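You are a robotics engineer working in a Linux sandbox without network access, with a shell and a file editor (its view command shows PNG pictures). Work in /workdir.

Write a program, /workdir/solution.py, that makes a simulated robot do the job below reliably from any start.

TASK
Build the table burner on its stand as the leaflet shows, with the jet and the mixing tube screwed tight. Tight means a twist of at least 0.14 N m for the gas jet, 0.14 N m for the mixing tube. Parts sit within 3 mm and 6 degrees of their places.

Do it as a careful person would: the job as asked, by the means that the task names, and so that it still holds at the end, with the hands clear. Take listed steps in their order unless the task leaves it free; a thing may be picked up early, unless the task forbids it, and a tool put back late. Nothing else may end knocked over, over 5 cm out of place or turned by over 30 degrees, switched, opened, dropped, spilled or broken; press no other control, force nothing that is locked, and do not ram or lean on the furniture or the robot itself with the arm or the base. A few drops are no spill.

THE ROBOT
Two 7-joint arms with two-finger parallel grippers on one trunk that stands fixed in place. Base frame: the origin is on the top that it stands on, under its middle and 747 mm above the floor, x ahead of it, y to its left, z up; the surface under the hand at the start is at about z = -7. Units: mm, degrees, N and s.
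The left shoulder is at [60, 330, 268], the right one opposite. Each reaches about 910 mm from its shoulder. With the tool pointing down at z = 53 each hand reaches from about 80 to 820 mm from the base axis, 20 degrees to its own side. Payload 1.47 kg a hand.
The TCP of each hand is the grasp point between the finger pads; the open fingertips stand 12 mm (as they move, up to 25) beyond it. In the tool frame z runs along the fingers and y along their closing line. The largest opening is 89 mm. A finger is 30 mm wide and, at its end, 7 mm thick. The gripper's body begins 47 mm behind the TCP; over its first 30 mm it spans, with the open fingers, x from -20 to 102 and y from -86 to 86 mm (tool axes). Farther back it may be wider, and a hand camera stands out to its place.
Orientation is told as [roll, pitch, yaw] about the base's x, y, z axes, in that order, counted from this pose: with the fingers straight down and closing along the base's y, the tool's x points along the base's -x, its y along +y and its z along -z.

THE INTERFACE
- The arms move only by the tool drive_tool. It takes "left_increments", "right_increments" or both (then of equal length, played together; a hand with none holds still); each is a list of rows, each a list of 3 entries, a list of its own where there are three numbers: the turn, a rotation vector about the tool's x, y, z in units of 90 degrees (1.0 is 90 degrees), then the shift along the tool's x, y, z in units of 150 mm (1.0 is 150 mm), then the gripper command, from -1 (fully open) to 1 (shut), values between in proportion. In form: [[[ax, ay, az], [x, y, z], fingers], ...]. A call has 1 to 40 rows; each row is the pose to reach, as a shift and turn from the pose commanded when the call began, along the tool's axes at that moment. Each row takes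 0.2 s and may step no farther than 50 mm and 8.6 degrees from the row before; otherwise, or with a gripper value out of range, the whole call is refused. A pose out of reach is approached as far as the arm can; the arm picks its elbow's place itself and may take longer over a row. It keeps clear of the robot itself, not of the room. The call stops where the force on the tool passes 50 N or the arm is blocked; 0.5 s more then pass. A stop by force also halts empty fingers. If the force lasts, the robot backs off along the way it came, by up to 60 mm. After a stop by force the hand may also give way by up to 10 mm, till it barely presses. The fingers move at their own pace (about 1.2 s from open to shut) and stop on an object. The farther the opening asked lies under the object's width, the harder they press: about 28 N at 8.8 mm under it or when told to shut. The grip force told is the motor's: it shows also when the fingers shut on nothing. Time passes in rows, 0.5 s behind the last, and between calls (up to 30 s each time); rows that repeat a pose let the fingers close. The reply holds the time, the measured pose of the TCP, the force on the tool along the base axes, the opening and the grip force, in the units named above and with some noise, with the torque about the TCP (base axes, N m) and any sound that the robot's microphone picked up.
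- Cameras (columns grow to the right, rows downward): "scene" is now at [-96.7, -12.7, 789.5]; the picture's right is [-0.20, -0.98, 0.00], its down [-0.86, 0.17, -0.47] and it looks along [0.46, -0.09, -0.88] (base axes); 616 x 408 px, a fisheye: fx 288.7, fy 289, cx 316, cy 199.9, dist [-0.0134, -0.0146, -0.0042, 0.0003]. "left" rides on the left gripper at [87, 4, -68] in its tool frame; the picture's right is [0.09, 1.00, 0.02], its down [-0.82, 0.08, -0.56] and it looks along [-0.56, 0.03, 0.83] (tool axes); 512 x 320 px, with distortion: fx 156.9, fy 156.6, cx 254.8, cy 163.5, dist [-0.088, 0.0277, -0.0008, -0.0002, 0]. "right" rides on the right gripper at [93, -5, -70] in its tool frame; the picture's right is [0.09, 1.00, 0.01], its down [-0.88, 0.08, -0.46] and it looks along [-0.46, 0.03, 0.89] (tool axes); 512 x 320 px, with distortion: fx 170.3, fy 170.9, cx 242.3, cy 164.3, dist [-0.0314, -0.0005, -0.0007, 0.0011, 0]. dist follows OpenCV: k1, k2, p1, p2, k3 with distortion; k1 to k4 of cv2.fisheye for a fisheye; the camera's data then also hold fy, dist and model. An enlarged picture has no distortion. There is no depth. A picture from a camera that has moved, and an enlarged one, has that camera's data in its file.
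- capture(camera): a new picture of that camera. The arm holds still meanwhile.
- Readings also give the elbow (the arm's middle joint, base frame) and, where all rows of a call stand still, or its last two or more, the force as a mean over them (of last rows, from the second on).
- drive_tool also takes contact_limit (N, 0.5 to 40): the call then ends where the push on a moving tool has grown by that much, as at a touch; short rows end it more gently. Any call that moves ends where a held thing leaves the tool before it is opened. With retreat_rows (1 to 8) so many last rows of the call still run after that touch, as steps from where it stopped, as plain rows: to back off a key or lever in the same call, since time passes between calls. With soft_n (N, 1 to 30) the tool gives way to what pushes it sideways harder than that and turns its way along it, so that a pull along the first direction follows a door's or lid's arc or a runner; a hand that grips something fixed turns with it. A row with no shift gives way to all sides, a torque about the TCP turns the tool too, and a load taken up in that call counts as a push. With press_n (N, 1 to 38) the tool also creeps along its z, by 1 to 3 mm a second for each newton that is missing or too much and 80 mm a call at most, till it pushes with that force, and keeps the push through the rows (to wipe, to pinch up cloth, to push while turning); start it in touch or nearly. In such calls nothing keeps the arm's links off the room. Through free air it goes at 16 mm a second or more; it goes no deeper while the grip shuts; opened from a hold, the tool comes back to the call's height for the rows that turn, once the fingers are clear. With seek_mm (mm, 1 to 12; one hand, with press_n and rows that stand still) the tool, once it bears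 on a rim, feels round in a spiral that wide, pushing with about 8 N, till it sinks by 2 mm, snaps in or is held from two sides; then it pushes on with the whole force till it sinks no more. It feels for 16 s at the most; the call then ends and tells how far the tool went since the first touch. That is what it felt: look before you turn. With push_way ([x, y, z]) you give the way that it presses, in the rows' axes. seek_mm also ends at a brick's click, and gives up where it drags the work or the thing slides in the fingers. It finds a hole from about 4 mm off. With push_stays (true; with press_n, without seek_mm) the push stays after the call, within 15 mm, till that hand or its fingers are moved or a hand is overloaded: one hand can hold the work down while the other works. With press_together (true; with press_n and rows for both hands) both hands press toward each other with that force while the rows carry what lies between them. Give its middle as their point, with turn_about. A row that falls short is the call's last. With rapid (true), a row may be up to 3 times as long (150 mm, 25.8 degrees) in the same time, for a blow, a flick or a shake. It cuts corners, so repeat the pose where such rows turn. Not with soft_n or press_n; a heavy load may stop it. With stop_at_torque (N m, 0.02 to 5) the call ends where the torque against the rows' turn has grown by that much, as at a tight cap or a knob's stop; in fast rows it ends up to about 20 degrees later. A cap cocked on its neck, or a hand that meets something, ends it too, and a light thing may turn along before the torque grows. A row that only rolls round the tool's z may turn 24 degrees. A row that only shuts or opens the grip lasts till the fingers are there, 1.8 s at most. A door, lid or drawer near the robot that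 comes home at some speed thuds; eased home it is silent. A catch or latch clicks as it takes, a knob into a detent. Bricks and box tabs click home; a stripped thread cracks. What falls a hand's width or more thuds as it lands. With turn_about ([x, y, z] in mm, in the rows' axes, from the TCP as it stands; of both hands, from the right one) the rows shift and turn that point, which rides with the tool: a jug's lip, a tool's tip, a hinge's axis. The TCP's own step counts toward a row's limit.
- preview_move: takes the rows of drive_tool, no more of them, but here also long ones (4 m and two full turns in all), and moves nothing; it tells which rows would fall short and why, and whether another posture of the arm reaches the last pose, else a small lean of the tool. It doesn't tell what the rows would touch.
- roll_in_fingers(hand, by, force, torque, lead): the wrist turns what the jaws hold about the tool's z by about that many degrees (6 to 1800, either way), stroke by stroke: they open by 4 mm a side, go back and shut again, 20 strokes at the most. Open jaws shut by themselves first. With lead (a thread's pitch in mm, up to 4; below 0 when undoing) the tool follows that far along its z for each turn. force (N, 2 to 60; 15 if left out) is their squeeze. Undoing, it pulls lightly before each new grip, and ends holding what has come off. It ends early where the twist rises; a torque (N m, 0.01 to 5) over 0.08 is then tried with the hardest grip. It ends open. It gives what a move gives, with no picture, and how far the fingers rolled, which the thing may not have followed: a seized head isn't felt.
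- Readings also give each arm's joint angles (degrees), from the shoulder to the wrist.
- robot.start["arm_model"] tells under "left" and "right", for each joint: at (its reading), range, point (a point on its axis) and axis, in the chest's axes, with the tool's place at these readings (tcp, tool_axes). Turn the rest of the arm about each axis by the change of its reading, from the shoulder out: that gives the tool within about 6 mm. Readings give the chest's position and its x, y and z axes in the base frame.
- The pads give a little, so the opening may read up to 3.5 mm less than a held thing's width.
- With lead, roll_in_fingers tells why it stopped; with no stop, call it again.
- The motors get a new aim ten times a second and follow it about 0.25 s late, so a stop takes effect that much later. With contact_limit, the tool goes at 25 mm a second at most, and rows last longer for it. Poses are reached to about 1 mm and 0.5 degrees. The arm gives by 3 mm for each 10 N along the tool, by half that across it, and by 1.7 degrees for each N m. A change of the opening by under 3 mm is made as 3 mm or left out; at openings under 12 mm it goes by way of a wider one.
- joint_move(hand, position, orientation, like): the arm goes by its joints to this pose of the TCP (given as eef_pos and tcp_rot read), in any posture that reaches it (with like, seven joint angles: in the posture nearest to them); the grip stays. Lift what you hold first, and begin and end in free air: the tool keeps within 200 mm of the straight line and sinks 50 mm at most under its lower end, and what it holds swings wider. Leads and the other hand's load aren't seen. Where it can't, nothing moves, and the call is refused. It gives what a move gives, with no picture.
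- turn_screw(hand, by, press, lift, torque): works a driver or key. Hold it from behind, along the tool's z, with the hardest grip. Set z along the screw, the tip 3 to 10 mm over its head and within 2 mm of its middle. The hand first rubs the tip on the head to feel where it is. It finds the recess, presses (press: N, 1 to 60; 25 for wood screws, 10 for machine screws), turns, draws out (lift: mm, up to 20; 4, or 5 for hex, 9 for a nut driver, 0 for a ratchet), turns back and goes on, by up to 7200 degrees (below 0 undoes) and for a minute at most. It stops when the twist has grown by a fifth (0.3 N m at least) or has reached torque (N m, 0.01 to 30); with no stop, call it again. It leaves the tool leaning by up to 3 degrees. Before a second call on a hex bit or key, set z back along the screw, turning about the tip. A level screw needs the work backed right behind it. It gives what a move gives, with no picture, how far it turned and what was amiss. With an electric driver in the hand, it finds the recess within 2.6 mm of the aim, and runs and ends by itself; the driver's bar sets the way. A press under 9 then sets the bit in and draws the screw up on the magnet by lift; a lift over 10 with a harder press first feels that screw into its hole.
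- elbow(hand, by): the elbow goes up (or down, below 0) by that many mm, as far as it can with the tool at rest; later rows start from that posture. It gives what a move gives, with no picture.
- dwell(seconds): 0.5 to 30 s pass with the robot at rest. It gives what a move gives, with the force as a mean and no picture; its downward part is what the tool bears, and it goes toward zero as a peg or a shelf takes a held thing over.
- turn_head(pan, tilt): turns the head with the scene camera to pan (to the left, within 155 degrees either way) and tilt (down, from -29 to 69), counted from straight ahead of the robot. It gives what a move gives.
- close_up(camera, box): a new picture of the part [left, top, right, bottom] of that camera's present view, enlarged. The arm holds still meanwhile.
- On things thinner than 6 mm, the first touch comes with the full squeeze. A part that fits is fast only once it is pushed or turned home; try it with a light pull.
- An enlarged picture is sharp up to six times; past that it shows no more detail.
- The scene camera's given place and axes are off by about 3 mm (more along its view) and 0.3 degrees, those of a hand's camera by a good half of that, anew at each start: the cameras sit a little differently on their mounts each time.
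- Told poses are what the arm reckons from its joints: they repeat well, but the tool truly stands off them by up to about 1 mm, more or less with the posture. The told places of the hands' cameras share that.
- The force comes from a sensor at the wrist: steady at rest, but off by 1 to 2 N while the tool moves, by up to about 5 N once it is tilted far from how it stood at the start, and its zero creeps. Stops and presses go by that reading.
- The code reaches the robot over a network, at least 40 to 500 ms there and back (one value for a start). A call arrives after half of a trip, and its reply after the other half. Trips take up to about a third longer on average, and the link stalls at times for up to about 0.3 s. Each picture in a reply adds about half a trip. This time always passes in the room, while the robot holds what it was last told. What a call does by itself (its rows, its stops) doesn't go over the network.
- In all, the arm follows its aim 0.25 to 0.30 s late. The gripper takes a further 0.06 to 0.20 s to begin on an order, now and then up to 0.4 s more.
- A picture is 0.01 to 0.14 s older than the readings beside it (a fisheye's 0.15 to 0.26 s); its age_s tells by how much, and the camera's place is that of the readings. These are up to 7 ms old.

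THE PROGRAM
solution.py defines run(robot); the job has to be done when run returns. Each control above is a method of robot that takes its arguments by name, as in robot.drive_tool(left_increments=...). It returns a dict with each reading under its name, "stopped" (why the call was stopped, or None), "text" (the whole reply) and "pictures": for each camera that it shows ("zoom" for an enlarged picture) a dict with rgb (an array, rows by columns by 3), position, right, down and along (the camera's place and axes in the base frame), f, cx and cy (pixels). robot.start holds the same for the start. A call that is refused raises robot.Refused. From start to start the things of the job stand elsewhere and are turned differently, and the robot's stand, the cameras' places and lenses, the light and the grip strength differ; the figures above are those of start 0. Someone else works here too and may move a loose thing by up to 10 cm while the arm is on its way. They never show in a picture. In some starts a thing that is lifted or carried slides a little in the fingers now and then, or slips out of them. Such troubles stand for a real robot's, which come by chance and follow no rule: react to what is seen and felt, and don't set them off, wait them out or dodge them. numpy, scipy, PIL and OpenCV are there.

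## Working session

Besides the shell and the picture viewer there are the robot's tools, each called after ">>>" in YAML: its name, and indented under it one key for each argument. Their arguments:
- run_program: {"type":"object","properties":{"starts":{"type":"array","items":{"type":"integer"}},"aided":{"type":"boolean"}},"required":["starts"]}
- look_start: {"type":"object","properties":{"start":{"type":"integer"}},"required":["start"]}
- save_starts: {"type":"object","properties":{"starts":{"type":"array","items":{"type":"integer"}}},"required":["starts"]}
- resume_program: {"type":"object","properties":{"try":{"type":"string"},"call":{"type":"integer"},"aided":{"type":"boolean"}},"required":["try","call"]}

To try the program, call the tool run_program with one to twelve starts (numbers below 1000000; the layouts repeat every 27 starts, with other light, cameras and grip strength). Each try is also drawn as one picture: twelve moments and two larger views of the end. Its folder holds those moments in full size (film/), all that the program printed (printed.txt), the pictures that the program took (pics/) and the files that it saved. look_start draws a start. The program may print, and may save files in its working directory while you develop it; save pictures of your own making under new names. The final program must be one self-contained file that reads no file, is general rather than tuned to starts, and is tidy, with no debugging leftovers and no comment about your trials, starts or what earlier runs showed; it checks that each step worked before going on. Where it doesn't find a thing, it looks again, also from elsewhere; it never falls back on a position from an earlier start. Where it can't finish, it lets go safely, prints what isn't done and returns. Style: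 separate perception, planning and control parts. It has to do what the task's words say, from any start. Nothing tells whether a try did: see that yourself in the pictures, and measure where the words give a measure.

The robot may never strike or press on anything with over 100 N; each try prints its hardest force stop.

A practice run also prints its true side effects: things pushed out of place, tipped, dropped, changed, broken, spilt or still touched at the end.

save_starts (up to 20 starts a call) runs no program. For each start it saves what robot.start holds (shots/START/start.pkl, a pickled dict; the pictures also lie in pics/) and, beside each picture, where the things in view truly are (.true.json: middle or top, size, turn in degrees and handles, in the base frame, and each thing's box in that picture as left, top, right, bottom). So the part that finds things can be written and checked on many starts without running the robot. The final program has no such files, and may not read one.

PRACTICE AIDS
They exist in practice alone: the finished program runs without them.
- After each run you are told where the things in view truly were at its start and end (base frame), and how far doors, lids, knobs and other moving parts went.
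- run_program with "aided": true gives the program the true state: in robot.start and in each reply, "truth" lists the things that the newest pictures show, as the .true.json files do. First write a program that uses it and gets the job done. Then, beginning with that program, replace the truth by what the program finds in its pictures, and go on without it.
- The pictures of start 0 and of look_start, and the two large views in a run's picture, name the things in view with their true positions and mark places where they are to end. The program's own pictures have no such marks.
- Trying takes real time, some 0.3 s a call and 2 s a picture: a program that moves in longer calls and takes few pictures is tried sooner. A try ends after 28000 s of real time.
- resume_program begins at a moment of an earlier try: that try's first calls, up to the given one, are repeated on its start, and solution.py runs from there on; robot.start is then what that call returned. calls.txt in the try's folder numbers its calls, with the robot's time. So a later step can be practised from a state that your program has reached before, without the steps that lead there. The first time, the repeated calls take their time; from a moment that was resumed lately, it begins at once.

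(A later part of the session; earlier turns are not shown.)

>>> run_program:
  starts: [55,57,58,59,60,61,62,63,64,65,66,67]
  aided: true

```text
start 55: the program ran to its end; ended at 643 s after 332 calls; force stops 0; side effects: none; picture: runs/018_start55/film.png
truly, at the start (base frame, mm): burner stand middle [287.0, -107.0, 23.0], turned -163.0 degrees; air shutter middle [346.0, 78.0, 7.0], turned 0.0 degrees; pierced gallery middle [430.0, 346.0, 18.0], turned 73.0 degrees; clay burner head middle [348.0, -447.0, 20.0], turned 2.0 degrees; tall mantle middle [319.0, -373.0, 33.0], turned 175.0 degrees; glass chimney middle [407.0, -292.0, 64.0], turned 97.0 degrees; gas jet middle [273.0, 133.0, 17.0], turned -64.0 degrees; mixing tube middle [435.0, 261.0, 17.0], turned 52.0 degrees; table burner leaflet middle [608.0, -93.0, 127.0], turned -93.0 degrees; table burner parts board middle [334.0, -357.0, 5.0], turned -74.0 degrees; table burner parts board middle [338.0, 219.0, 8.0], turned -90.0 degrees
truly, at the end (base frame, mm): burner stand middle [287.0, -108.0, 23.0], turned -163.0 degrees; air shutter middle [287.0, -107.0, 77.0], turned -45.0 degrees; pierced gallery middle [287.0, -108.0, 123.0], turned 78.0 degrees; clay burner head middle [287.0, -108.0, 145.0], turned 74.0 degrees; tall mantle middle [288.0, -108.0, 176.0], turned 175.0 degrees; glass chimney middle [287.0, -107.0, 180.0], turned 117.0 degrees; gas jet middle [287.0, -108.0, 53.0], turned 157.0 degrees; mixing tube middle [287.0, -108.0, 88.0], turned -158.0 degrees; table burner parts board middle [334.0, -357.0, 5.0], turned -74.0 degrees; table burner parts board middle [338.0, 219.0, 8.0], turned -90.0 degrees
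[418] Setback: the air shutter does not sit right.
[643] The burner is built.
real 850 s, cpu 69 s, sim 643 s

start 57: the program ran to its end; ended at 801 s after 340 calls; force stops 0; side effects: none; picture: runs/018_start57/film.png
truly, at the start (base frame, mm): burner stand middle [372.0, -128.0, 25.0], turned -34.0 degrees; air shutter middle [286.0, 189.0, 19.0], turned -83.0 degrees; pierced gallery middle [382.0, 287.0, 27.0], turned 40.0 degrees; clay burner head middle [336.0, -381.0, 22.0], turned -95.0 degrees; tall mantle middle [278.0, -441.0, 35.0], turned -177.0 degrees; glass chimney middle [441.0, -408.0, 65.0], turned 39.0 degrees; gas jet middle [264.0, 101.0, 9.0], turned -171.0 degrees; mixing tube middle [361.0, 122.0, 19.0], turned -155.0 degrees; table burner parts board middle [363.0, -354.0, 8.0], turned -86.0 degrees; table burner leaflet middle [591.0, -21.0, 134.0], turned -77.0 degrees; table burner parts board middle [303.0, 220.0, 10.0], turned -96.0 degrees
truly, at the end (base frame, mm): burner stand middle [372.0, -128.0, 25.0], turned -34.0 degrees; air shutter middle [373.0, -128.0, 78.0], turned -54.0 degrees; pierced gallery middle [372.0, -128.0, 122.0], turned 20.0 degrees; clay burner head middle [372.0, -129.0, 144.0], turned -53.0 degrees; tall mantle middle [372.0, -129.0, 174.0], turned -112.0 degrees; glass chimney middle [373.0, -127.0, 178.0], turned 88.0 degrees; gas jet middle [372.0, -128.0, 54.0], turned 178.0 degrees; mixing tube middle [372.0, -128.0, 89.0], turned 35.0 degrees; table burner parts board middle [363.0, -354.0, 8.0], turned -86.0 degrees; table burner parts board middle [303.0, 220.0, 10.0], turned -96.0 degrees
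[319] Setback: the right arm was stopped: stopped (right hand): the held thing left the tool; the commanded pose is now the measured one.
[685] Setback: the clay burner head does not sit right.
[800] The burner is built.
real 1103 s, cpu 123 s, sim 800 s

start 58: the program ran to its end; ended at 1466 s after 808 calls; force stops 0; side effects: none; picture: runs/018_start58/film.png
truly, at the start (base frame, mm): burner stand middle [265.0, -72.0, 25.0], turned 141.0 degrees; air shutter middle [273.0, 108.0, 10.0], turned 126.0 degrees; pierced gallery middle [264.0, 251.0, 27.0], turned -136.0 degrees; clay burner head middle [257.0, -309.0, 22.0], turned 81.0 degrees; tall mantle middle [271.0, -270.0, 35.0], turned -101.0 degrees; glass chimney middle [368.0, -303.0, 63.0], turned -20.0 degrees; gas jet middle [199.0, 102.0, 10.0], turned 38.0 degrees; mixing tube middle [338.0, 157.0, 20.0], turned -128.0 degrees; table burner leaflet middle [528.0, -74.0, 133.0], turned -88.0 degrees; table burner parts board middle [251.0, 259.0, 11.0], turned -92.0 degrees; table burner parts board middle [303.0, -328.0, 9.0], turned -80.0 degrees
truly, at the end (base frame, mm): burner stand middle [265.0, -72.0, 25.0], turned 141.0 degrees; air shutter middle [273.0, 108.0, 10.0], turned 126.0 degrees; pierced gallery middle [264.0, 251.0, 27.0], turned -136.0 degrees; clay burner head middle [257.0, -309.0, 22.0], turned 81.0 degrees; tall mantle middle [271.0, -270.0, 35.0], turned -101.0 degrees; glass chimney middle [368.0, -303.0, 63.0], turned -20.0 degrees; gas jet middle [265.0, -72.0, 53.0], turned 156.0 degrees; mixing tube middle [464.0, 425.0, 12.0], turned -173.0 degrees; table burner parts board middle [303.0, -328.0, 9.0], turned -80.0 degrees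; table burner parts board middle [251.0, 259.0, 11.0], turned -92.0 degrees
[90] Setback: the right hand was stopped: stopped in row 5 (right hand): the held thing left the tool; the commanded pose is now the measured one.
[122] Setback: the right hand was stopped: stopped in row 5 (right hand): the held thing left the tool; the commanded pose is now the measured one.
[308] Setback: the left arm was stopped: stopped (left hand): the held thing left the tool; the commanded pose is now the measured one.
[494] Setback: the mixing tube will not stand.
[672] Setback: the mixing tube will not stand.
[861] Setback: the mixing tube will not stand.
[939] Setback: the left hand was stopped: stopped in row 6 (left hand): the held thing left the tool; the commanded pose is now the measured one.
[990] Setback: the left arm was stopped: stopped (left hand): the held thing left the tool; the commanded pose is now the measured one.
[1177] Setback: the mixing tube will not stand.
[1292] Setback: the left hand was stopped: stopped in row 6 (left hand): the held thing left the tool; the commanded pose is now the measured one.
[1458] Setback: the left hand was stopped: stopped in row 6 (left hand): the held thing left the tool; the commanded pose is now the measured one.
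[1466] Not done: mixing tube, air shutter, pierced gallery, clay burner head, tall mantle, glass chimney.
real 2096 s, cpu 439 s, sim 1466 s

start 59: the program ran to its end; ended at 608 s after 308 calls; force stops 0; side effects: none; picture: runs/018_start59/film.png
truly, at the start (base frame, mm): burner stand middle [306.0, -38.0, 27.0], turned 164.0 degrees; air shutter middle [293.0, 68.0, 10.0], turned -159.0 degrees; pierced gallery middle [328.0, 285.0, 29.0], turned -101.0 degrees; clay burner head middle [385.0, -280.0, 13.0], turned -152.0 degrees; tall mantle middle [282.0, -354.0, 37.0], turned 65.0 degrees; glass chimney middle [371.0, -438.0, 68.0], turned -67.0 degrees; gas jet middle [275.0, 157.0, 21.0], turned -164.0 degrees; mixing tube middle [178.0, 171.0, 18.0], turned -178.0 degrees; table burner parts board middle [294.0, 194.0, 11.0], turned -85.0 degrees; table burner leaflet middle [569.0, -71.0, 136.0], turned -89.0 degrees; table burner parts board middle [293.0, -400.0, 9.0], turned -71.0 degrees
truly, at the end (base frame, mm): burner stand middle [305.0, -37.0, 27.0], turned 163.0 degrees; air shutter middle [306.0, -37.0, 81.0], turned 136.0 degrees; pierced gallery middle [306.0, -37.0, 127.0], turned -141.0 degrees; clay burner head middle [306.0, -37.0, 149.0], turned -110.0 degrees; tall mantle middle [306.0, -36.0, 180.0], turned 111.0 degrees; glass chimney middle [306.0, -36.0, 184.0], turned 13.0 degrees; gas jet middle [305.0, -37.0, 57.0], turned -154.0 degrees; mixing tube middle [305.0, -37.0, 92.0], turned 46.0 degrees; table burner parts board middle [293.0, -400.0, 9.0], turned -71.0 degrees; table burner parts board middle [294.0, 194.0, 11.0], turned -85.0 degrees
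[95] Setback: the right hand was stopped: stopped in row 6 (right hand): the held thing left the tool; the commanded pose is now the measured one.
[608] The burner is built.
real 789 s, cpu 63 s, sim 608 s

start 60: the program ran to its end; ended at 1872 s after 935 calls; force stops 0; side effects: none; picture: runs/018_start60/film.png
truly, at the start (base frame, mm): burner stand middle [336.0, -37.0, 26.0], turned -132.0 degrees; air shutter middle [303.0, 161.0, 20.0], turned 16.0 degrees; pierced gallery middle [313.0, 330.0, 28.0], turned 20.0 degrees; clay burner head middle [379.0, -339.0, 23.0], turned 74.0 degrees; tall mantle middle [268.0, -309.0, 36.0], turned -107.0 degrees; glass chimney middle [537.0, -336.0, 24.0], turned 87.0 degrees; gas jet middle [332.0, 86.0, 10.0], turned 10.0 degrees; mixing tube middle [246.0, 114.0, 17.0], turned -79.0 degrees; table burner parts board middle [352.0, -344.0, 9.0], turned -89.0 degrees; table burner leaflet middle [601.0, -11.0, 137.0], turned -85.0 degrees; table burner parts board middle [313.0, 233.0, 11.0], turned -86.0 degrees
truly, at the end (base frame, mm): burner stand middle [335.0, -37.0, 26.0], turned -132.0 degrees; air shutter middle [303.0, 161.0, 20.0], turned 16.0 degrees; pierced gallery middle [313.0, 330.0, 28.0], turned 20.0 degrees; clay burner head middle [379.0, -339.0, 23.0], turned 74.0 degrees; tall mantle middle [268.0, -309.0, 36.0], turned -107.0 degrees; glass chimney middle [537.0, -336.0, 24.0], turned 87.0 degrees; gas jet middle [335.0, -37.0, 55.0], turned 132.0 degrees; mixing tube middle [513.0, 331.0, 12.0], turned 7.0 degrees; table burner parts board middle [352.0, -344.0, 9.0], turned -89.0 degrees; table burner parts board middle [313.0, 233.0, 11.0], turned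 -86.0 degrees
[409] Setback: the mixing tube will not stand.
[592] Setback: the mixing tube will not stand.
[774] Setback: the mixing tube will not stand.
[955] Setback: the mixing tube will not stand.
[1139] Setback: the mixing tube will not stand.
[1321] Setback: the mixing tube will not stand.
[1500] Setback: the mixing tube will not stand.
[1678] Setback: the mixing tube will not stand.
[1865] Setback: the mixing tube will not stand.
[1872] Not done: mixing tube, air shutter, pierced gallery, clay burner head, tall mantle, glass chimney.
real 2620 s, cpu 493 s, sim 1872 s

start 61: the program ran to its end; ended at 1976 s after 939 calls; force stops 0; side effects: none; picture: runs/018_start61/film.png
truly, at the start (base frame, mm): burner stand middle [270.0, 43.0, 17.0], turned 0.0 degrees; air shutter middle [258.0, 375.0, 11.0], turned 0.0 degrees; pierced gallery middle [377.0, 377.0, 19.0], turned -134.0 degrees; clay burner head middle [356.0, -106.0, 14.0], turned -8.0 degrees; tall mantle middle [300.0, -287.0, 28.0], turned 92.0 degrees; glass chimney middle [345.0, -196.0, 57.0], turned 166.0 degrees; gas jet middle [320.0, 255.0, 1.0], turned -157.0 degrees; mixing tube middle [217.0, 331.0, 13.0], turned 59.0 degrees; table burner leaflet middle [587.0, 15.0, 113.0], turned -87.0 degrees; table burner parts board middle [318.0, -199.0, 0.0], turned -87.0 degrees; table burner parts board middle [303.0, 389.0, 2.0], turned -89.0 degrees
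truly, at the end (base frame, mm): burner stand middle [270.0, 43.0, 17.0], turned 0.0 degrees; air shutter middle [258.0, 375.0, 11.0], turned 0.0 degrees; pierced gallery middle [377.0, 377.0, 19.0], turned -134.0 degrees; clay burner head middle [356.0, -106.0, 14.0], turned -8.0 degrees; tall mantle middle [300.0, -287.0, 28.0], turned 92.0 degrees; glass chimney middle [345.0, -196.0, 57.0], turned 166.0 degrees; gas jet middle [270.0, 43.0, 47.0], turned 92.0 degrees; mixing tube middle [481.0, -434.0, 3.0], turned -4.0 degrees; table burner parts board middle [303.0, 389.0, 2.0], turned -89.0 degrees; table burner parts board middle [318.0, -199.0, 0.0], turned -87.0 degrees
[420] Setback: the mixing tube will not stand.
[612] Setback: the mixing tube will not stand.
[810] Setback: the mixing tube will not stand.
[998] Setback: the mixing tube will not stand.
[1192] Setback: the mixing tube will not stand.
[1392] Setback: the mixing tube will not stand.
[1584] Setback: the mixing tube will not stand.
[1776] Setback: the mixing tube will not stand.
[1968] Setback: the mixing tube will not stand.
[1976] Not done: mixing tube, air shutter, pierced gallery, clay burner head, tall mantle, glass chimney.
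real 2636 s, cpu 508 s, sim 1976 s

start 62: the program ran to its end; ended at 2019 s after 940 calls; force stops 0; side effects: none; picture: runs/018_start62/film.png
truly, at the start (base frame, mm): burner stand middle [343.0, -63.0, 24.0], turned 161.0 degrees; air shutter middle [291.0, 208.0, 18.0], turned -145.0 degrees; pierced gallery middle [382.0, 337.0, 26.0], turned 19.0 degrees; clay burner head middle [455.0, -213.0, 11.0], turned 83.0 degrees; tall mantle middle [412.0, -421.0, 34.0], turned 54.0 degrees; glass chimney middle [437.0, -342.0, 62.0], turned -88.0 degrees; gas jet middle [281.0, 157.0, 19.0], turned 169.0 degrees; mixing tube middle [473.0, 291.0, 11.0], turned -142.0 degrees; table burner parts board middle [321.0, 240.0, 10.0], turned -82.0 degrees; table burner leaflet middle [613.0, -22.0, 135.0], turned -84.0 degrees; table burner parts board middle [386.0, -356.0, 8.0], turned -91.0 degrees
truly, at the end (base frame, mm): burner stand middle [343.0, -63.0, 24.0], turned 161.0 degrees; air shutter middle [291.0, 208.0, 18.0], turned -145.0 degrees; pierced gallery middle [382.0, 337.0, 26.0], turned 19.0 degrees; clay burner head middle [455.0, -213.0, 11.0], turned 83.0 degrees; tall mantle middle [412.0, -421.0, 34.0], turned 54.0 degrees; glass chimney middle [437.0, -342.0, 62.0], turned -88.0 degrees; gas jet middle [343.0, -63.0, 52.0], turned 22.0 degrees; mixing tube middle [495.0, 435.0, 10.0], turned 22.0 degrees; table burner parts board middle [386.0, -356.0, 8.0], turned -91.0 degrees; table burner parts board middle [321.0, 240.0, 10.0], turned -82.0 degrees
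[448] Setback: the mixing tube will not stand.
[640] Setback: the mixing tube will not stand.
[840] Setback: the mixing tube will not stand.
[1038] Setback: the mixing tube will not stand.
[1231] Setback: the mixing tube will not stand.
[1426] Setback: the mixing tube will not stand.
[1627] Setback: the mixing tube will not stand.
[1819] Setback: the mixing tube will not stand.
[2011] Setback: the mixing tube will not stand.
[2019] Not done: mixing tube, air shutter, pierced gallery, clay burner head, tall mantle, glass chimney.
real 2672 s, cpu 443 s, sim 2019 s

start 63: the program ran to its end; ended at 1556 s after 816 calls; force stops 0; side effects: none; picture: runs/018_start63/film.png
truly, at the start (base frame, mm): burner stand middle [219.0, -54.0, 17.0], turned 164.0 degrees; air shutter middle [227.0, 161.0, 11.0], turned 116.0 degrees; pierced gallery middle [304.0, 298.0, 19.0], turned 79.0 degrees; clay burner head middle [318.0, -326.0, 14.0], turned 18.0 degrees; tall mantle middle [403.0, -409.0, 27.0], turned -62.0 degrees; glass chimney middle [269.0, -483.0, 56.0], turned 154.0 degrees; gas jet middle [282.0, 148.0, 11.0], turned 75.0 degrees; mixing tube middle [356.0, 159.0, 11.0], turned -27.0 degrees; table burner leaflet middle [527.0, 8.0, 129.0], turned -84.0 degrees; table burner parts board middle [256.0, 222.0, 2.0], turned -87.0 degrees; table burner parts board middle [306.0, -408.0, 0.0], turned -82.0 degrees
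truly, at the end (base frame, mm): burner stand middle [219.0, -54.0, 17.0], turned 164.0 degrees; air shutter middle [227.0, 161.0, 11.0], turned 116.0 degrees; pierced gallery middle [304.0, 298.0, 19.0], turned 79.0 degrees; clay burner head middle [318.0, -326.0, 14.0], turned 18.0 degrees; tall mantle middle [403.0, -409.0, 27.0], turned -62.0 degrees; glass chimney middle [269.0, -483.0, 56.0], turned 154.0 degrees; gas jet middle [219.0, -54.0, 46.0], turned -156.0 degrees; mixing tube middle [526.0, -392.0, 3.0], turned -2.0 degrees; table burner parts board middle [306.0, -408.0, 0.0], turned -82.0 degrees; table burner parts board middle [256.0, 222.0, 2.0], turned -87.0 degrees
[405] Setback: the mixing tube will not stand.
[571] Setback: the mixing tube will not stand.
[750] Setback: the mixing tube will not stand.
[921] Setback: the mixing tube will not stand.
[1019] Setback: the right hand was stopped: stopped in row 6 (right hand): the held thing left the tool; the commanded pose is now the measured one.
[1133] Setback: the right hand was stopped: stopped in row 6 (right hand): the held thing left the tool; the commanded pose is now the measured one.
[1318] Setback: the mixing tube will not stand.
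[1474] Setback: the right hand was stopped: stopped in row 6 (right hand): the held thing left the tool; the commanded pose is now the measured one.
[1547] Setback: the right hand was stopped: stopped in row 6 (right hand): the held thing left the tool; the commanded pose is now the measured one.
[1555] Not done: mixing tube, air shutter, pierced gallery, clay burner head, tall mantle, glass chimney.
real 2176 s, cpu 403 s, sim 1555 s

start 64: the program ran to its end; ended at 1478 s after 909 calls; force stops 0; side effects: none; picture: runs/018_start64/film.png
truly, at the start (base frame, mm): burner stand middle [280.0, -2.0, 25.0], turned 79.0 degrees; air shutter middle [254.0, 182.0, 18.0], turned -49.0 degrees; pierced gallery middle [399.0, 244.0, 27.0], turned -88.0 degrees; clay burner head middle [317.0, -196.0, 22.0], turned 138.0 degrees; tall mantle middle [383.0, -219.0, 35.0], turned 12.0 degrees; glass chimney middle [532.0, -299.0, 23.0], turned 92.0 degrees; gas jet middle [274.0, 234.0, 19.0], turned -117.0 degrees; mixing tube middle [292.0, 330.0, 21.0], turned -76.0 degrees; table burner parts board middle [309.0, 274.0, 9.0], turned -86.0 degrees; table burner leaflet middle [580.0, -19.0, 137.0], turned -87.0 degrees; table burner parts board middle [317.0, -297.0, 7.0], turned -84.0 degrees
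truly, at the end (base frame, mm): burner stand middle [280.0, -2.0, 25.0], turned 79.0 degrees; air shutter middle [254.0, 183.0, 18.0], turned -49.0 degrees; pierced gallery middle [399.0, 244.0, 27.0], turned -88.0 degrees; clay burner head middle [317.0, -196.0, 22.0], turned 138.0 degrees; tall mantle middle [383.0, -219.0, 35.0], turned 12.0 degrees; glass chimney middle [532.0, -299.0, 23.0], turned 92.0 degrees; gas jet middle [280.0, -2.0, 55.0], turned -89.0 degrees; mixing tube middle [300.0, -360.0, 41.0], turned -84.0 degrees; table burner parts board middle [317.0, -297.0, 7.0], turned -84.0 degrees; table burner parts board middle [309.0, 274.0, 9.0], turned -86.0 degrees
[379] Setback: the mixing tube will not stand.
[513] Setback: the mixing tube will not stand.
[649] Setback: the mixing tube will not stand.
[793] Setback: the mixing tube will not stand.
[924] Setback: the mixing tube will not stand.
[1068] Setback: the mixing tube will not stand.
[1202] Setback: the mixing tube will not stand.
[1336] Setback: the mixing tube will not stand.
[1471] Setback: the mixing tube will not stand.
[1478] Not done: mixing tube, air shutter, pierced gallery, clay burner head, tall mantle, glass chimney.
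real 2033 s, cpu 275 s, sim 1478 s

start 65: the program ran to its end; ended at 604 s after 290 calls; force stops 0; side effects: none; picture: runs/018_start65/film.png
truly, at the start (base frame, mm): burner stand middle [308.0, 82.0, 21.0], turned -133.0 degrees; air shutter middle [301.0, 288.0, 14.0], turned -35.0 degrees; pierced gallery middle [294.0, 447.0, 23.0], turned 68.0 degrees; clay burner head middle [245.0, -141.0, 7.0], turned 66.0 degrees; tall mantle middle [396.0, -246.0, 31.0], turned 132.0 degrees; glass chimney middle [346.0, -90.0, 62.0], turned -74.0 degrees; gas jet middle [268.0, 214.0, 4.0], turned -54.0 degrees; mixing tube middle [383.0, 445.0, 15.0], turned 179.0 degrees; table burner leaflet middle [596.0, 69.0, 124.0], turned -83.0 degrees; table burner parts board middle [364.0, -167.0, 2.0], turned -86.0 degrees; table burner parts board middle [305.0, 358.0, 5.0], turned -91.0 degrees
truly, at the end (base frame, mm): burner stand middle [308.0, 82.0, 21.0], turned -133.0 degrees; air shutter middle [307.0, 83.0, 76.0], turned -40.0 degrees; pierced gallery middle [307.0, 82.0, 123.0], turned 9.0 degrees; clay burner head middle [308.0, 83.0, 145.0], turned 102.0 degrees; tall mantle middle [307.0, 83.0, 177.0], turned 171.0 degrees; glass chimney middle [308.0, 83.0, 181.0], turned -65.0 degrees; gas jet middle [308.0, 82.0, 51.0], turned -89.0 degrees; mixing tube middle [308.0, 82.0, 87.0], turned 140.0 degrees; table burner parts board middle [305.0, 358.0, 5.0], turned -91.0 degrees
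[577] Setback: the glass chimney does not sit right.
[603] The burner is built.
real 891 s, cpu 81 s, sim 603 s

start 66: the program ran to its end; ended at 250 s after 162 calls; force stops 0; side effects: none; picture: runs/018_start66/film.png
truly, at the start (base frame, mm): burner stand middle [315.0, -16.0, 21.0], turned -129.0 degrees; air shutter middle [239.0, 133.0, 5.0], turned -95.0 degrees; pierced gallery middle [389.0, 365.0, 22.0], turned -67.0 degrees; clay burner head middle [313.0, -231.0, 18.0], turned 2.0 degrees; tall mantle middle [376.0, -365.0, 30.0], turned -133.0 degrees; glass chimney middle [393.0, -272.0, 59.0], turned 13.0 degrees; gas jet middle [348.0, 213.0, 15.0], turned -52.0 degrees; mixing tube middle [303.0, 368.0, 16.0], turned 121.0 degrees; table burner leaflet middle [594.0, -60.0, 120.0], turned -85.0 degrees; table burner parts board middle [338.0, -317.0, 4.0], turned -77.0 degrees; table burner parts board middle [328.0, 294.0, 6.0], turned -85.0 degrees
truly, at the end (base frame, mm): burner stand middle [315.0, -16.0, 21.0], turned -129.0 degrees; air shutter middle [239.0, 133.0, 5.0], turned -95.0 degrees; pierced gallery middle [389.0, 365.0, 22.0], turned -67.0 degrees; clay burner head middle [313.0, -231.0, 18.0], turned 2.0 degrees; tall mantle middle [376.0, -365.0, 30.0], turned -133.0 degrees; glass chimney middle [393.0, -272.0, 59.0], turned 13.0 degrees; gas jet middle [475.0, 65.0, 6.0], turned -17.0 degrees; mixing tube middle [305.0, 370.0, 16.0], turned 62.0 degrees; table burner parts board middle [338.0, -317.0, 4.0], turned -77.0 degrees; table burner parts board middle [328.0, 294.0, 6.0], turned -85.0 degrees
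[121] Setback: the right arm was stopped: stopped (right hand): the held thing left the tool; the commanded pose is now the measured one.
[144] Setback: neither arm can get at the gas jet.
[156] Setback: neither arm can get at the gas jet.
[170] Setback: neither arm can get at the gas jet.
[184] Setback: neither arm can get at the gas jet.
[200] Setback: neither arm can get at the gas jet.
[215] Setback: neither arm can get at the gas jet.
[231] Setback: neither arm can get at the gas jet.
[244] Setback: neither arm can get at the gas jet.
[250] Not done: gas jet, mixing tube, air shutter, pierced gallery, clay burner head, tall mantle, glass chimney.
real 432 s, cpu 104 s, sim 250 s

start 67: the program ran to its end; ended at 2271 s after 1114 calls; force stops 0; side effects: none; picture: runs/018_start67/film.png
truly, at the start (base frame, mm): burner stand middle [322.0, 26.0, 19.0], turned -87.0 degrees; air shutter middle [360.0, 265.0, 13.0], turned 59.0 degrees; pierced gallery middle [459.0, 267.0, 14.0], turned 117.0 degrees; clay burner head middle [199.0, -133.0, 4.0], turned -88.0 degrees; tall mantle middle [366.0, -232.0, 28.0], turned -130.0 degrees; glass chimney middle [337.0, -143.0, 56.0], turned 47.0 degrees; gas jet middle [305.0, 255.0, 14.0], turned 141.0 degrees; mixing tube middle [369.0, 427.0, 6.0], turned -138.0 degrees; table burner leaflet middle [611.0, 3.0, 138.0], turned -91.0 degrees; table burner parts board middle [340.0, 323.0, 5.0], turned -93.0 degrees; table burner parts board middle [332.0, -177.0, 3.0], turned -88.0 degrees
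truly, at the end (base frame, mm): burner stand middle [250.0, 41.0, 19.0], turned -88.0 degrees; air shutter middle [250.0, 40.0, 68.0], turned 71.0 degrees; pierced gallery middle [250.0, 41.0, 110.0], turned 102.0 degrees; clay burner head middle [540.0, 346.0, 4.0], turned 170.0 degrees; tall mantle middle [366.0, -232.0, 28.0], turned -130.0 degrees; glass chimney middle [337.0, -143.0, 56.0], turned 47.0 degrees; gas jet middle [250.0, 41.0, 46.0], turned -99.0 degrees; mixing tube middle [250.0, 41.0, 78.0], turned -109.0 degrees; table burner parts board middle [340.0, 323.0, 5.0], turned -93.0 degrees; table burner parts board middle [332.0, -177.0, 3.0], turned -88.0 degrees
[51] Setback: the left hand's camera has too few views of the stand.
[328] Setback: the left arm was stopped: stopped (left hand): the held thing left the tool; the commanded pose is now the measured one.
[834] Setback: the clay burner head will not stand.
[1012] Setback: the clay burner head will not stand.
[1192] Setback: the clay burner head will not stand.
[1369] Setback: the clay burner head will not stand.
[1550] Setback: the clay burner head will not stand.
[1730] Setback: the clay burner head will not stand.
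[1906] Setback: the clay burner head will not stand.
[2084] Setback: the clay burner head will not stand.
[2263] Setback: the clay burner head will not stand.
[2271] Not done: clay burner head, tall mantle, glass chimney.
real 2760 s, cpu 387 s, sim 2271 s
```

```bash
cd /workdir/runs; grep -E "GRASPS|  T |P " 018_start60/log.txt | sed -n 1,60p | cut -c1-170
```

```text
[  98]  GRASPS gas jet 200 0.4s right cost 1.8 w 26.2 slant 0 lean 0 camup -0.0 fit True [ 0.    0.   28.37]
[ 117]   T gas jet [331.0, 86.0, 60.0] tilt 0
[ 118]   T gas jet [336.0, -38.0, 88.0] tilt 0
[ 122]   T gas jet [336.0, -37.0, 75.0] tilt 1
[ 122]   T gas jet [336.0, -37.0, 76.0] tilt 1
[ 124]   T gas jet [335.0, -37.0, 67.0] tilt 0
[ 127]   T gas jet [336.0, -37.0, 61.0] tilt 0
[ 128]   T gas jet [336.0, -37.0, 58.0] tilt 0
[ 188]   T gas jet [336.0, -37.0, 56.0] tilt 0
[ 222]   T burner stand [335.0, -37.0, 26.0] tilt 0
[ 222]   T gas jet [335.0, -37.0, 55.0] tilt 0
[ 227]  GRASPS mixing tube 205 13.8s left cost 9.2 w 30.2 slant 85 lean 24 camup -0.4 fit False [ 1.23  0.   17.21]
[ 259]   T mixing tube [246.0, 115.0, 67.0] tilt 109
[ 262]   T mixing tube [402.0, 235.0, 127.0] tilt 101
[ 264]   T mixing tube [421.0, 451.0, 58.0] tilt 97
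[ 266]   T mixing tube [421.0, 450.0, 58.0] tilt 97
[ 270]   T mixing tube [420.0, 450.0, 16.0] tilt 98
[ 273]   T mixing tube [420.0, 449.0, 12.0] tilt 97
[ 274]   T mixing tube [420.0, 449.0, 11.0] tilt 98
[ 276]  GRASPS mixing tube 71 7.5s left cost 7.8 w 22.2 slant 98 lean 0 camup -0.0 fit False [-29.46   0.    17.8 ]
[ 298]   T mixing tube [420.0, 449.0, 61.0] tilt 98
[ 301]   T mixing tube [510.0, 330.0, 57.0] tilt 98
[ 303]   T mixing tube [510.0, 331.0, 57.0] tilt 98
[ 306]   T mixing tube [510.0, 330.0, 18.0] tilt 97
[ 309]   T mixing tube [510.0, 331.0, 12.0] tilt 97
[ 311]   T mixing tube [510.0, 331.0, 11.0] tilt 98
[ 313]  GRASPS mixing tube 58 7.0s left cost 7.3 w 22.2 slant 98 lean 0 camup -0.0 fit False [-29.46   0.    17.8 ]
[ 332]   T mixing tube [511.0, 332.0, 12.0] tilt 98
[ 334]   T mixing tube [510.0, 331.0, 62.0] tilt 98
[ 335]   T mixing tube [510.0, 331.0, 57.0] tilt 98
[ 335]   T mixing tube [510.0, 331.0, 56.0] tilt 98
[ 339]   T mixing tube [510.0, 331.0, 19.0] tilt 98
[ 342]   T mixing tube [510.0, 330.0, 12.0] tilt 97
[ 344]   T mixing tube [510.0, 330.0, 11.0] tilt 98
[ 346]  GRASPS mixing tube 55 6.4s left cost 7.4 w 22.2 slant 98 lean 0 camup 0.0 fit False [-29.46   0.    17.8 ]
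[ 363]   T mixing tube [510.0, 330.0, 12.0] tilt 98
[ 365]   T mixing tube [510.0, 330.0, 61.0] tilt 98
[ 366]   T mixing tube [510.0, 330.0, 57.0] tilt 99
[ 370]   T mixing tube [510.0, 330.0, 18.0] tilt 97
[ 373]   T mixing tube [510.0, 331.0, 12.0] tilt 97
[ 375]   T mixing tube [510.0, 331.0, 11.0] tilt 98
[ 377]  GRASPS mixing tube 62 6.7s left cost 7.3 w 22.2 slant 98 lean 0 camup -0.0 fit False [-29.46   0.    17.8 ]
[ 395]   T mixing tube [510.0, 330.0, 11.0] tilt 98
[ 397]   T mixing tube [510.0, 331.0, 62.0] tilt 98
[ 399]   T mixing tube [510.0, 328.0, 57.0] tilt 98
[ 402]   T mixing tube [510.0, 331.0, 18.0] tilt 97
[ 405]   T mixing tube [510.0, 331.0, 12.0] tilt 97
[ 407]   T mixing tube [510.0, 331.0, 11.0] tilt 98
[ 409] P Setback: the mixing tube will not stand.
[ 424]  GRASPS mixing tube 78 7.2s left cost 8.5 w 22.2 slant 98 lean 0 camup -0.0 fit False [-29.46   0.    17.8 ]
[ 446]   T mixing tube [510.0, 331.0, 12.0] tilt 98
[ 448]   T mixing tube [510.0, 331.0, 62.0] tilt 98
[ 450]   T mixing tube [511.0, 330.0, 57.0] tilt 97
[ 453]   T mixing tube [509.0, 330.0, 18.0] tilt 97
[ 456]   T mixing tube [510.0, 331.0, 12.0] tilt 97
[ 458]   T mixing tube [510.0, 331.0, 11.0] tilt 98
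[ 460]  GRASPS mixing tube 63 7.6s left cost 7.4 w 22.2 slant 98 lean 0 camup -0.0 fit False [-29.46   0.    17.8 ]
[ 480]   T mixing tube [509.0, 331.0, 11.0] tilt 98
[ 482]   T mixing tube [509.0, 331.0, 61.0] tilt 98
[ 483]   T mixing tube [510.0, 330.0, 57.0] tilt 98
```

```bash
cd /workdir/runs; for s in 58 61 62 63 64 67; do echo == $s; grep -E "GRASPS" 018_start$s/log.txt | grep -v jet | sed -n 1,12p | cut -c1-170; done
```

```text
== 58
[ 260]  GRASPS mixing tube 17 2.8s left cost 5.8 w 15.5 slant 44 lean 35 camup -0.6 fit False [-25.94   0.    55.22]
[ 292]  GRASPS mixing tube 96 0.2s left cost 1.1 w 21.3 slant 0 lean 0 camup 0.0 fit True [ 0.    0.   38.55]
[ 331]  GRASPS mixing tube 170 7.5s left cost 9.6 w 21.3 slant 100 lean 0 camup -0.0 fit False [28.48  0.   13.18]
[ 344]  GRASPS mixing tube 101 6.6s left cost 8.2 w 21.3 slant 110 lean 12 camup -0.2 fit False [27.54  0.   13.62]
[ 376]  GRASPS mixing tube 81 5.9s left cost 7.6 w 21.3 slant 110 lean 12 camup -0.2 fit False [27.5   0.   13.51]
[ 382]  GRASPS mixing tube 72 6.1s left cost 7.7 w 21.3 slant 110 lean 12 camup -0.2 fit False [27.55  0.   13.66]
[ 412]  GRASPS mixing tube 77 5.6s left cost 7.6 w 21.3 slant 110 lean 12 camup -0.2 fit False [27.5   0.   13.51]
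[ 439]  GRASPS mixing tube 76 5.9s left cost 7.6 w 21.3 slant 110 lean 12 camup -0.2 fit False [27.5   0.   13.51]
[ 466]  GRASPS mixing tube 75 5.5s left cost 7.7 w 21.3 slant 110 lean 12 camup -0.2 fit False [27.5   0.   13.51]
[ 513]  GRASPS mixing tube 107 6.6s left cost 6.5 w 15.5 slant 85 lean 12 camup -0.2 fit False [-54.31   0.    25.35]
[ 525]  GRASPS mixing tube 78 6.5s left cost 7.9 w 21.3 slant 97 lean 0 camup 0.0 fit False [-28.64   0.    18.2 ]
[ 556]  GRASPS mixing tube 67 5.9s left cost 7.9 w 21.3 slant 98 lean 0 camup -0.0 fit False [-28.6    0.    17.94]
== 61
[ 229]  GRASPS mixing tube 23 3.5s right cost 9.5 w 22.5 slant 98 lean 0 camup 0.0 fit False [-29.85   0.    13.82]
[ 272]  GRASPS mixing tube 105 8.1s right cost 7.4 w 16.4 slant 98 lean 0 camup -0.0 fit False [-56.74   0.    14.  ]
[ 282]  GRASPS mixing tube 97 7.7s right cost 7.4 w 16.4 slant 98 lean 0 camup -0.0 fit False [-56.71   0.    13.86]
[ 315]  GRASPS mixing tube 82 8.6s right cost 7.3 w 22.5 slant 98 lean 0 camup -0.0 fit False [-29.84   0.    17.74]
[ 351]  GRASPS mixing tube 78 8.6s right cost 7.3 w 22.5 slant 98 lean 0 camup 0.0 fit False [-29.84   0.    17.74]
[ 385]  GRASPS mixing tube 98 8.3s right cost 7.5 w 16.4 slant 98 lean 0 camup -0.0 fit False [-56.74   0.    14.  ]
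[ 437]  GRASPS mixing tube 94 7.3s right cost 8.4 w 22.5 slant 98 lean 0 camup -0.0 fit False [-29.84   0.    17.74]
[ 473]  GRASPS mixing tube 87 7.6s right cost 7.5 w 16.4 slant 98 lean 0 camup -0.0 fit False [-56.74   0.    14.  ]
[ 506]  GRASPS mixing tube 84 7.9s right cost 7.5 w 16.4 slant 98 lean 0 camup -0.0 fit False [-56.74   0.    14.  ]
[ 541]  GRASPS mixing tube 85 8.6s right cost 7.5 w 16.4 slant 98 lean 0 camup -0.0 fit False [-56.74   0.    14.  ]
[ 577]  GRASPS mixing tube 81 8.8s right cost 7.3 w 22.5 slant 98 lean 0 camup 0.0 fit False [-29.84   0.    17.74]
[ 630]  GRASPS mixing tube 109 9.0s right cost 8.5 w 16.4 slant 98 lean 0 camup -0.0 fit False [-56.74   0.    14.  ]
== 62
[ 255]  GRASPS mixing tube 146 7.6s left cost 9.3 w 21.3 slant 98 lean 0 camup 0.0 fit False [-28.63   0.    14.01]
[ 269]  GRASPS mixing tube 54 4.5s left cost 8.6 w 15.5 slant 98 lean 0 camup -0.0 fit False [54.06  0.   14.25]
[ 311]  GRASPS mixing tube 79 6.7s left cost 7.4 w 21.3 slant 98 lean 0 camup 0.0 fit False [28.62  0.   17.94]
[ 346]  GRASPS mixing tube 82 6.5s left cost 7.4 w 21.3 slant 98 lean 0 camup 0.0 fit False [28.62  0.   17.94]
[ 380]  GRASPS mixing tube 80 6.1s left cost 7.4 w 21.3 slant 98 lean 0 camup 0.0 fit False [28.62  0.   17.94]
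[ 414]  GRASPS mixing tube 79 5.9s left cost 7.4 w 21.3 slant 98 lean 0 camup -0.0 fit False [28.62  0.   17.94]
[ 466]  GRASPS mixing tube 96 5.6s left cost 8.5 w 21.3 slant 98 lean 0 camup 0.0 fit False [28.62  0.   17.94]
[ 503]  GRASPS mixing tube 78 5.6s left cost 7.5 w 21.3 slant 98 lean 0 camup 0.0 fit False [28.62  0.   17.94]
[ 536]  GRASPS mixing tube 80 6.1s left cost 7.5 w 21.3 slant 98 lean 0 camup 0.0 fit False [28.62  0.   17.94]
[ 570]  GRASPS mixing tube 80 6.1s left cost 7.5 w 21.3 slant 98 lean 0 camup 0.0 fit False [28.62  0.   17.94]
[ 605]  GRASPS mixing tube 88 6.7s left cost 7.6 w 15.5 slant 98 lean 0 camup 0.0 fit False [54.07  0.   14.37]
[ 659]  GRASPS mixing tube 111 7.1s left cost 8.6 w 15.5 slant 98 lean 0 camup 0.0 fit False [54.07  0.   14.37]
== 63
[ 225]  GRASPS mixing tube 14 1.9s right cost 11.4 w 30.4 slant 100 lean 0 camup -0.0 fit False [ 1.27  0.   19.66]
[ 233]  GRASPS mixing tube 175 9.6s right cost 8.7 w 22.3 slant 113 lean 12 camup 0.2 fit False [-27.94   0.    12.03]
[ 275]  GRASPS mixing tube 102 6.6s right cost 7.4 w 16.2 slant 86 lean 12 camup -0.2 fit False [-56.45   0.    24.45]
[ 285]  GRASPS mixing tube 74 6.1s right cost 8.1 w 16.2 slant 98 lean 0 camup 0.0 fit False [-56.12   0.    14.35]
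[ 318]  GRASPS mixing tube 53 5.4s right cost 7.9 w 16.2 slant 98 lean 0 camup 0.0 fit False [-56.09   0.    14.09]
[ 347]  GRASPS mixing tube 45 4.5s right cost 8.0 w 16.2 slant 98 lean 0 camup -0.0 fit False [-56.09   0.    14.09]
[ 376]  GRASPS mixing tube 51 5.1s right cost 7.9 w 16.2 slant 98 lean 0 camup -0.0 fit False [-56.09   0.    14.09]
[ 421]  GRASPS mixing tube 78 6.7s right cost 9.2 w 16.2 slant 98 lean 0 camup -0.0 fit False [-56.09   0.    14.09]
[ 455]  GRASPS mixing tube 56 4.9s right cost 7.9 w 16.2 slant 98 lean 0 camup -0.0 fit False [-56.09   0.    14.09]
[ 484]  GRASPS mixing tube 46 4.6s right cost 8.0 w 16.2 slant 98 lean 0 camup -0.0 fit False [-56.09   0.    14.09]
[ 513]  GRASPS mixing tube 47 4.4s right cost 8.0 w 16.2 slant 98 lean 0 camup -0.0 fit False [-56.09   0.    14.09]
[ 541]  GRASPS mixing tube 56 4.9s right cost 7.9 w 16.2 slant 98 lean 0 camup -0.0 fit False [-56.09   0.    14.09]
== 64
[ 222]  GRASPS mixing tube 112 8.0s right cost 8.9 w 23.3 slant 38 lean 63 camup 0.9 fit False [ 7.63  0.   39.76]
[ 246]  GRASPS mixing tube 42 4.4s right cost 6.5 w 17.0 slant 86 lean 12 camup -0.2 fit False [-51.78   0.    24.96]
[ 281]  GRASPS mixing tube 9 2.1s right cost 4.5 w 17.0 slant 45 lean 45 camup -0.7 fit False [43.72  0.   53.72]
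[ 309]  GRASPS mixing tube 9 2.2s right cost 3.1 w 17.0 slant 45 lean 45 camup -0.7 fit False [43.72  0.   53.72]
[ 333]  GRASPS mixing tube 9 2.1s right cost 3.1 w 17.0 slant 45 lean 45 camup -0.7 fit False [43.72  0.   53.72]
[ 356]  GRASPS mixing tube 9 2.0s right cost 3.1 w 17.0 slant 45 lean 45 camup -0.7 fit False [43.72  0.   53.72]
[ 394]  GRASPS mixing tube 9 2.1s right cost 3.9 w 17.0 slant 45 lean 45 camup -0.7 fit False [43.72  0.   53.72]
[ 419]  GRASPS mixing tube 9 2.0s right cost 3.1 w 17.0 slant 45 lean 45 camup -0.7 fit False [43.72  0.   53.72]
[ 442]  GRASPS mixing tube 9 2.2s right cost 3.1 w 17.0 slant 45 lean 45 camup -0.7 fit False [43.72  0.   53.72]
[ 466]  GRASPS mixing tube 9 2.3s right cost 3.1 w 17.0 slant 45 lean 45 camup -0.7 fit False [43.72  0.   53.72]
[ 489]  GRASPS mixing tube 9 2.3s right cost 3.1 w 17.0 slant 45 lean 45 camup -0.7 fit False [43.72  0.   53.72]
[ 526]  GRASPS mixing tube 9 2.3s right cost 3.9 w 17.0 slant 45 lean 45 camup -0.7 fit False [43.72  0.   53.72]
== 67
[ 294]  GRASPS mixing tube 12 2.6s left cost 11.6 w 28.6 slant 98 lean 15 camup -0.0 fit False [ 1.57  0.   20.02]
[ 303]  GRASPS mixing tube 27 5.4s left cost 9.4 w 21.0 slant 97 lean 15 camup -0.0 fit False [-28.28   0.    18.45]
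[ 355]  GRASPS mixing tube 10 2.5s left cost 7.1 w 21.0 slant 34 lean 63 camup 0.9 fit False [ 4.96  0.   38.76]
[ 398]  GRASPS mixing tube 198 0.4s left cost 1.0 w 21.0 slant 0 lean 0 camup 0.0 fit True [ 0.    0.   38.31]
[ 530]  GRASPS air shutter 209 0.4s right cost 1.6 w 28.0 slant 0 lean 0 camup 0.0 fit True [ 0.   0.  34.3]
[ 581]  GRASPS pierced gallery 36 2.4s right cost 6.3 w 55.0 slant 56 lean 12 camup 0.2 fit False [-20.22   0.    27.24]
[ 623]  GRASPS pierced gallery 93 0.4s right cost 1.3 w 55.0 slant 0 lean 0 camup -0.0 fit True [ 0.    0.   37.98]
[ 667]  GRASPS clay burner head 20 2.9s left cost 9.5 w 21.0 slant 90 lean 0 camup 0.0 fit False [-17.86   0.    20.91]
[ 677]  GRASPS clay burner head 17 2.6s left cost 8.8 w 21.0 slant 95 lean 0 camup -0.0 fit False [-17.78   0.    19.29]
[ 712]  GRASPS clay burner head 30 4.3s left cost 7.6 w 21.0 slant 90 lean 0 camup -0.0 fit False [-24.86   0.    20.98]
[ 744]  GRASPS clay burner head 29 3.6s left cost 7.6 w 21.0 slant 90 lean 0 camup -0.0 fit False [-24.86   0.    20.98]
[ 773]  GRASPS clay burner head 29 3.9s left cost 7.6 w 21.0 slant 90 lean 0 camup 0.0 fit False [-24.86   0.    20.98]
```

```bash
cd /workdir/runs; for s in 58 59 63; do echo == $s; grep -B4 -A3 "left the tool" 018_start$s/log.txt | grep -v "P Setback" | sed -n 1,18p | cut -c1-200; done
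```

```text
== 58
[  84]  ANY 0.84 [198.68 101.62  -0.32] az -76 tilt 0.1
[  87]   . drive r {'contact_limit': 4} [199.1, 101.5, 28.0] [0.1, 0.0, 170.1] F [-0.1, 0.3, 0.1] w 36.7 0.0 
[  89]   . drive r  [199.0, 101.5, 27.9] [0.1, 0.0, 170.1] F [-0.2, 0.4, 0.2] w 24.5 27.5 
[  89]   T gas jet [198.0, 102.0, 10.0] tilt 0
[  90]   . drive r  [198.2, 101.7, 72.9] [-0.1, 0.0, 170.1] F [-0.2, 0.4, -0.3] w 18.4 0.1  stopped in row 5 (right hand): the held thing left the tool
[  90]   T gas jet [196.0, 102.0, 10.0] tilt 0
[  95]   . drive r  [198.5, 101.9, 73.6] [0.0, 0.0, 170.1] F [-0.3, 0.2, -0.2] w 37.6 0.0 
[  96]   . drive r  [197.6, 101.1, 123.3] [0.0, 0.0, 170.1] F [-0.2, 0.4, 0.0] w 37.6 0.1 
[  99]   . joint r  [399.1, -160.7, 366.6] [-1.0, 15.1, 132.8] F [-0.5, 0.6, 0.1] w 37.6 0.1 q [ 38 -22  -2 118 -16  82  85] dq 3
--
[ 116]  ANY 0.84 [196.67 101.36   0.09] az 107 tilt 0.2
[ 119]   . drive r {'contact_limit': 4} [196.5, 101.0, 27.9] [-0.1, -0.1, -150.0] F [-0.6, 0.7, 0.4] w 37.6 0.0 
[ 121]   . drive r  [196.6, 101.3, 28.1] [0.3, -0.3, -150.0] F [-0.6, 0.2, 0.4] w 25.2 27.0 
[ 121]   T gas jet [197.0, 101.0, 10.0] tilt 0
[ 122]   . drive r  [195.9, 100.5, 68.7] [0.1, 0.0, -149.6] F [-0.5, 0.4, 0.0] w 14.5 0.0  stopped in row 5 (right hand): the held thing left the tool
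[ 122]   T gas jet [196.0, 102.0, 10.0] tilt 0
[ 127]   . drive r  [195.9, 100.5, 68.7] [0.2, 0.0, -149.6] F [-0.5, 0.6, -0.1] w 37.2 0.0 
[ 129]   . drive r  [195.5, 101.1, 119.0] [0.2, 0.0, -149.6] F [-0.8, 0.6, 0.2] w 37.2 0.1 
== 59
[  88]  ANY 0.86 [275.1  157.03  10.52] az -7 tilt 0.2
[  92]   . drive r {'contact_limit': 4} [274.9, 157.3, 38.8] [0.0, 0.1, 150.1] F [0.0, -0.1, 0.1] w 38.9 0.1 
[  94]   . drive r  [275.3, 157.3, 39.0] [0.1, -0.1, 149.9] F [-0.1, -0.1, 0.1] w 26.3 22.5 
[  94]   T gas jet [275.0, 158.0, 21.0] tilt 0
[  95]   . drive r  [274.5, 156.6, 89.5] [0.1, -0.1, 149.9] F [0.2, -0.3, 0.0] w 20.4 0.1  stopped in row 6 (right hand): the held thing left the tool
[  95]   T gas jet [276.0, 159.0, 21.0] tilt 0
[ 100]   . drive r  [274.5, 156.6, 89.5] [0.1, -0.1, 149.8] F [0.2, -0.2, 0.0] w 39.2 0.1 
[ 102]   . drive r  [274.7, 156.8, 139.7] [0.1, -0.1, 149.9] F [-0.1, -0.3, 0.1] w 39.2 0.0 
[ 104]   . joint r  [438.0, -166.2, 386.6] [-3.3, 8.7, 117.5] F [0.2, 0.0, 0.0] w 39.2 0.0 q [ 52 -16 -20 107 -14  85  96] dq 0
== 63
[1012]  HOLES 0.23 az -6 tilt 25.8
[1016]   . drive r {'contact_limit': 4} [499.4, -338.6, 21.3] [0.0, 0.2, 100.3] F [1.0, -0.7, -0.8] w 28.3 0.0 
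[1018]   . drive r  [499.4, -338.6, 21.4] [0.0, 0.2, 100.3] F [1.1, -0.8, -0.8] w 15.6 18.1 
[1018]   T mixing tube [495.0, -315.0, 2.0] tilt 97
[1019]   . drive r  [499.7, -338.6, 71.2] [0.0, 0.2, 100.3] F [0.8, -1.1, -1.1] w 8.8 0.0  stopped in row 6 (right hand): the held thing left the tool
[1019]   T mixing tube [499.0, -334.0, 3.0] tilt 98
[1024]   . drive r  [499.8, -338.7, 71.0] [0.0, 0.2, 100.3] F [0.9, -0.8, -1.1] w 27.6 0.1 
[1026]   . drive r  [499.9, -338.7, 121.5] [0.0, 0.2, 100.3] F [1.0, -0.8, -1.1] w 27.6 0.1 
[1029]   . joint r  [325.1, -485.8, 321.3] [1.7, -1.3, 105.0] F [1.5, -0.3, -1.1] w 27.6 0.0 q [ 37 -51 -43 128 -31  96  80] dq 2
--
[1126]  HOLES 0.23 az -7 tilt 25.8
[1130]   . drive r {'contact_limit': 4} [500.6, -338.1, 21.4] [0.0, 0.0, 99.7] F [1.1, -1.1, -0.8] w 28.3 0.0 
[1131]   . drive r  [500.5, -338.1, 21.4] [0.0, 0.0, 99.7] F [1.0, -1.3, -0.7] w 15.6 18.3 
[1131]   T mixing tube [496.0, -315.0, 2.0] tilt 97
[1133]   . drive r  [500.3, -338.2, 71.4] [0.0, 0.0, 99.7] F [1.3, -1.1, -1.0] w 8.8 0.1  stopped in row 6 (right hand): the held thing left the tool
[1133]   T mixing tube [504.0, -347.0, 3.0] tilt 98
[1138]   . drive r  [500.3, -338.2, 71.3] [0.0, 0.0, 99.7] F [1.2, -1.1, -0.8] w 27.9 0.0 
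[1140]   . drive r  [500.2, -338.0, 121.8] [0.0, 0.0, 99.7] F [1.2, -1.0, -1.0] w 27.9 0.1 
```

```bash
cd /workdir/runs; grep -E "FIND" 018_start64/log.txt | sed -n 1,30p | cut -c1-170;  grep -E "  T " 018_start64/log.txt | sed -n 12,36p | cut -c1-170
```

```text
[   4]  FIND pierced gallery [400.17 248.27   3.78] az 36 tilt 0.5 0.68 0.7s
[   4]  FIND mixing tube [278.83 363.46  31.81] az -73 tilt 103.2 0.43 6.0s
[   4]  FIND board ring [ 256.54 -249.84    3.6 ] az -30 tilt 0.3 0.65 0.4s
[   4]  FIND air shutter [253.76 185.87   4.79] az 51 tilt 0.1 0.65 0.5s
[   4]  FIND tall mantle [ 385.75 -217.87    4.96] az 115 tilt 0.2 0.77 0.4s
[   4]  FIND clay burner head [ 319.05 -194.37    5.75] az 71 tilt 0.1 0.69 0.4s
[   4]  FIND gas jet [273.14 237.5    5.54] az 57 tilt 0.0 0.75 0.5s
[   4]  FIND board peg [353.39 327.94   5.53] az 83 tilt 0.0 0.76 0.4s
[   4]  FIND glass chimney [ 475.47 -297.61   21.85] az 2 tilt 90.3 0.39 10.8s
[  72]  FIND pierced gallery [398.16 244.54   7.54] az 48 tilt 0.3 0.68 0.6s
[  72]  FIND mixing tube [278.36 359.78  33.27] az -73 tilt 102.4 0.43 4.9s
[  72]  FIND board ring [ 255.92 -251.64    5.6 ] az -32 tilt 0.2 0.73 0.3s
[  72]  FIND air shutter [252.94 182.9    7.41] az 52 tilt 0.1 0.65 0.4s
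[  72]  FIND tall mantle [ 384.58 -219.79    7.54] az 69 tilt 0.1 0.78 0.4s
[  72]  FIND clay burner head [ 318.28 -196.36    7.95] az 62 tilt 0.1 0.67 0.3s
[  72]  FIND gas jet [272.52 234.39   7.63] az 51 tilt 0.0 0.74 0.4s
[  72]  FIND board peg [352.53 324.39   7.48] az 72 tilt 0.0 0.77 0.3s
[  72]  FIND glass chimney [ 590.93 -294.35   24.06] az -177 tilt 90.0 0.38 9.4s
[ 222]  FIND mixing tube [264.54 357.5   26.19] az -66 tilt 100.9 0.46 5.9s
[ 663]  FIND glass chimney [ 590.93 -294.35   24.06] az -177 tilt 90.0 0.42 11.1s
[ 938]  FIND glass chimney [ 590.93 -294.35   24.06] az -177 tilt 90.0 0.42 9.4s
[ 261]   T mixing tube [278.0, 326.0, 21.0] tilt 98
[ 262]   T mixing tube [278.0, 326.0, 69.0] tilt 98
[ 263]   T mixing tube [279.0, 327.0, 71.0] tilt 98
[ 264]   T mixing tube [284.0, 312.0, 138.0] tilt 98
[ 267]   T mixing tube [366.0, -289.0, 296.0] tilt 85
[ 270]   T mixing tube [298.0, -360.0, 155.0] tilt 0
[ 272]   T mixing tube [298.0, -360.0, 85.0] tilt 0
[ 276]   T mixing tube [300.0, -359.0, 46.0] tilt 0
[ 278]   T mixing tube [300.0, -359.0, 41.0] tilt 0
[ 299]   T mixing tube [300.0, -359.0, 91.0] tilt 0
[ 300]   T mixing tube [300.0, -360.0, 86.0] tilt 0
[ 303]   T mixing tube [300.0, -360.0, 47.0] tilt 0
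[ 306]   T mixing tube [300.0, -360.0, 41.0] tilt 0
[ 322]   T mixing tube [300.0, -360.0, 92.0] tilt 0
[ 323]   T mixing tube [300.0, -360.0, 86.0] tilt 0
[ 326]   T mixing tube [300.0, -360.0, 46.0] tilt 1
[ 329]   T mixing tube [300.0, -360.0, 41.0] tilt 0
[ 346]   T mixing tube [300.0, -359.0, 91.0] tilt 0
[ 347]   T mixing tube [301.0, -360.0, 87.0] tilt 0
[ 350]   T mixing tube [299.0, -360.0, 46.0] tilt 0
[ 352]   T mixing tube [300.0, -360.0, 41.0] tilt 0
[ 369]   T mixing tube [300.0, -360.0, 91.0] tilt 0
[ 370]   T mixing tube [301.0, -360.0, 87.0] tilt 0
[ 373]   T mixing tube [299.0, -360.0, 46.0] tilt 0
[ 376]   T mixing tube [300.0, -360.0, 41.0] tilt 0
```

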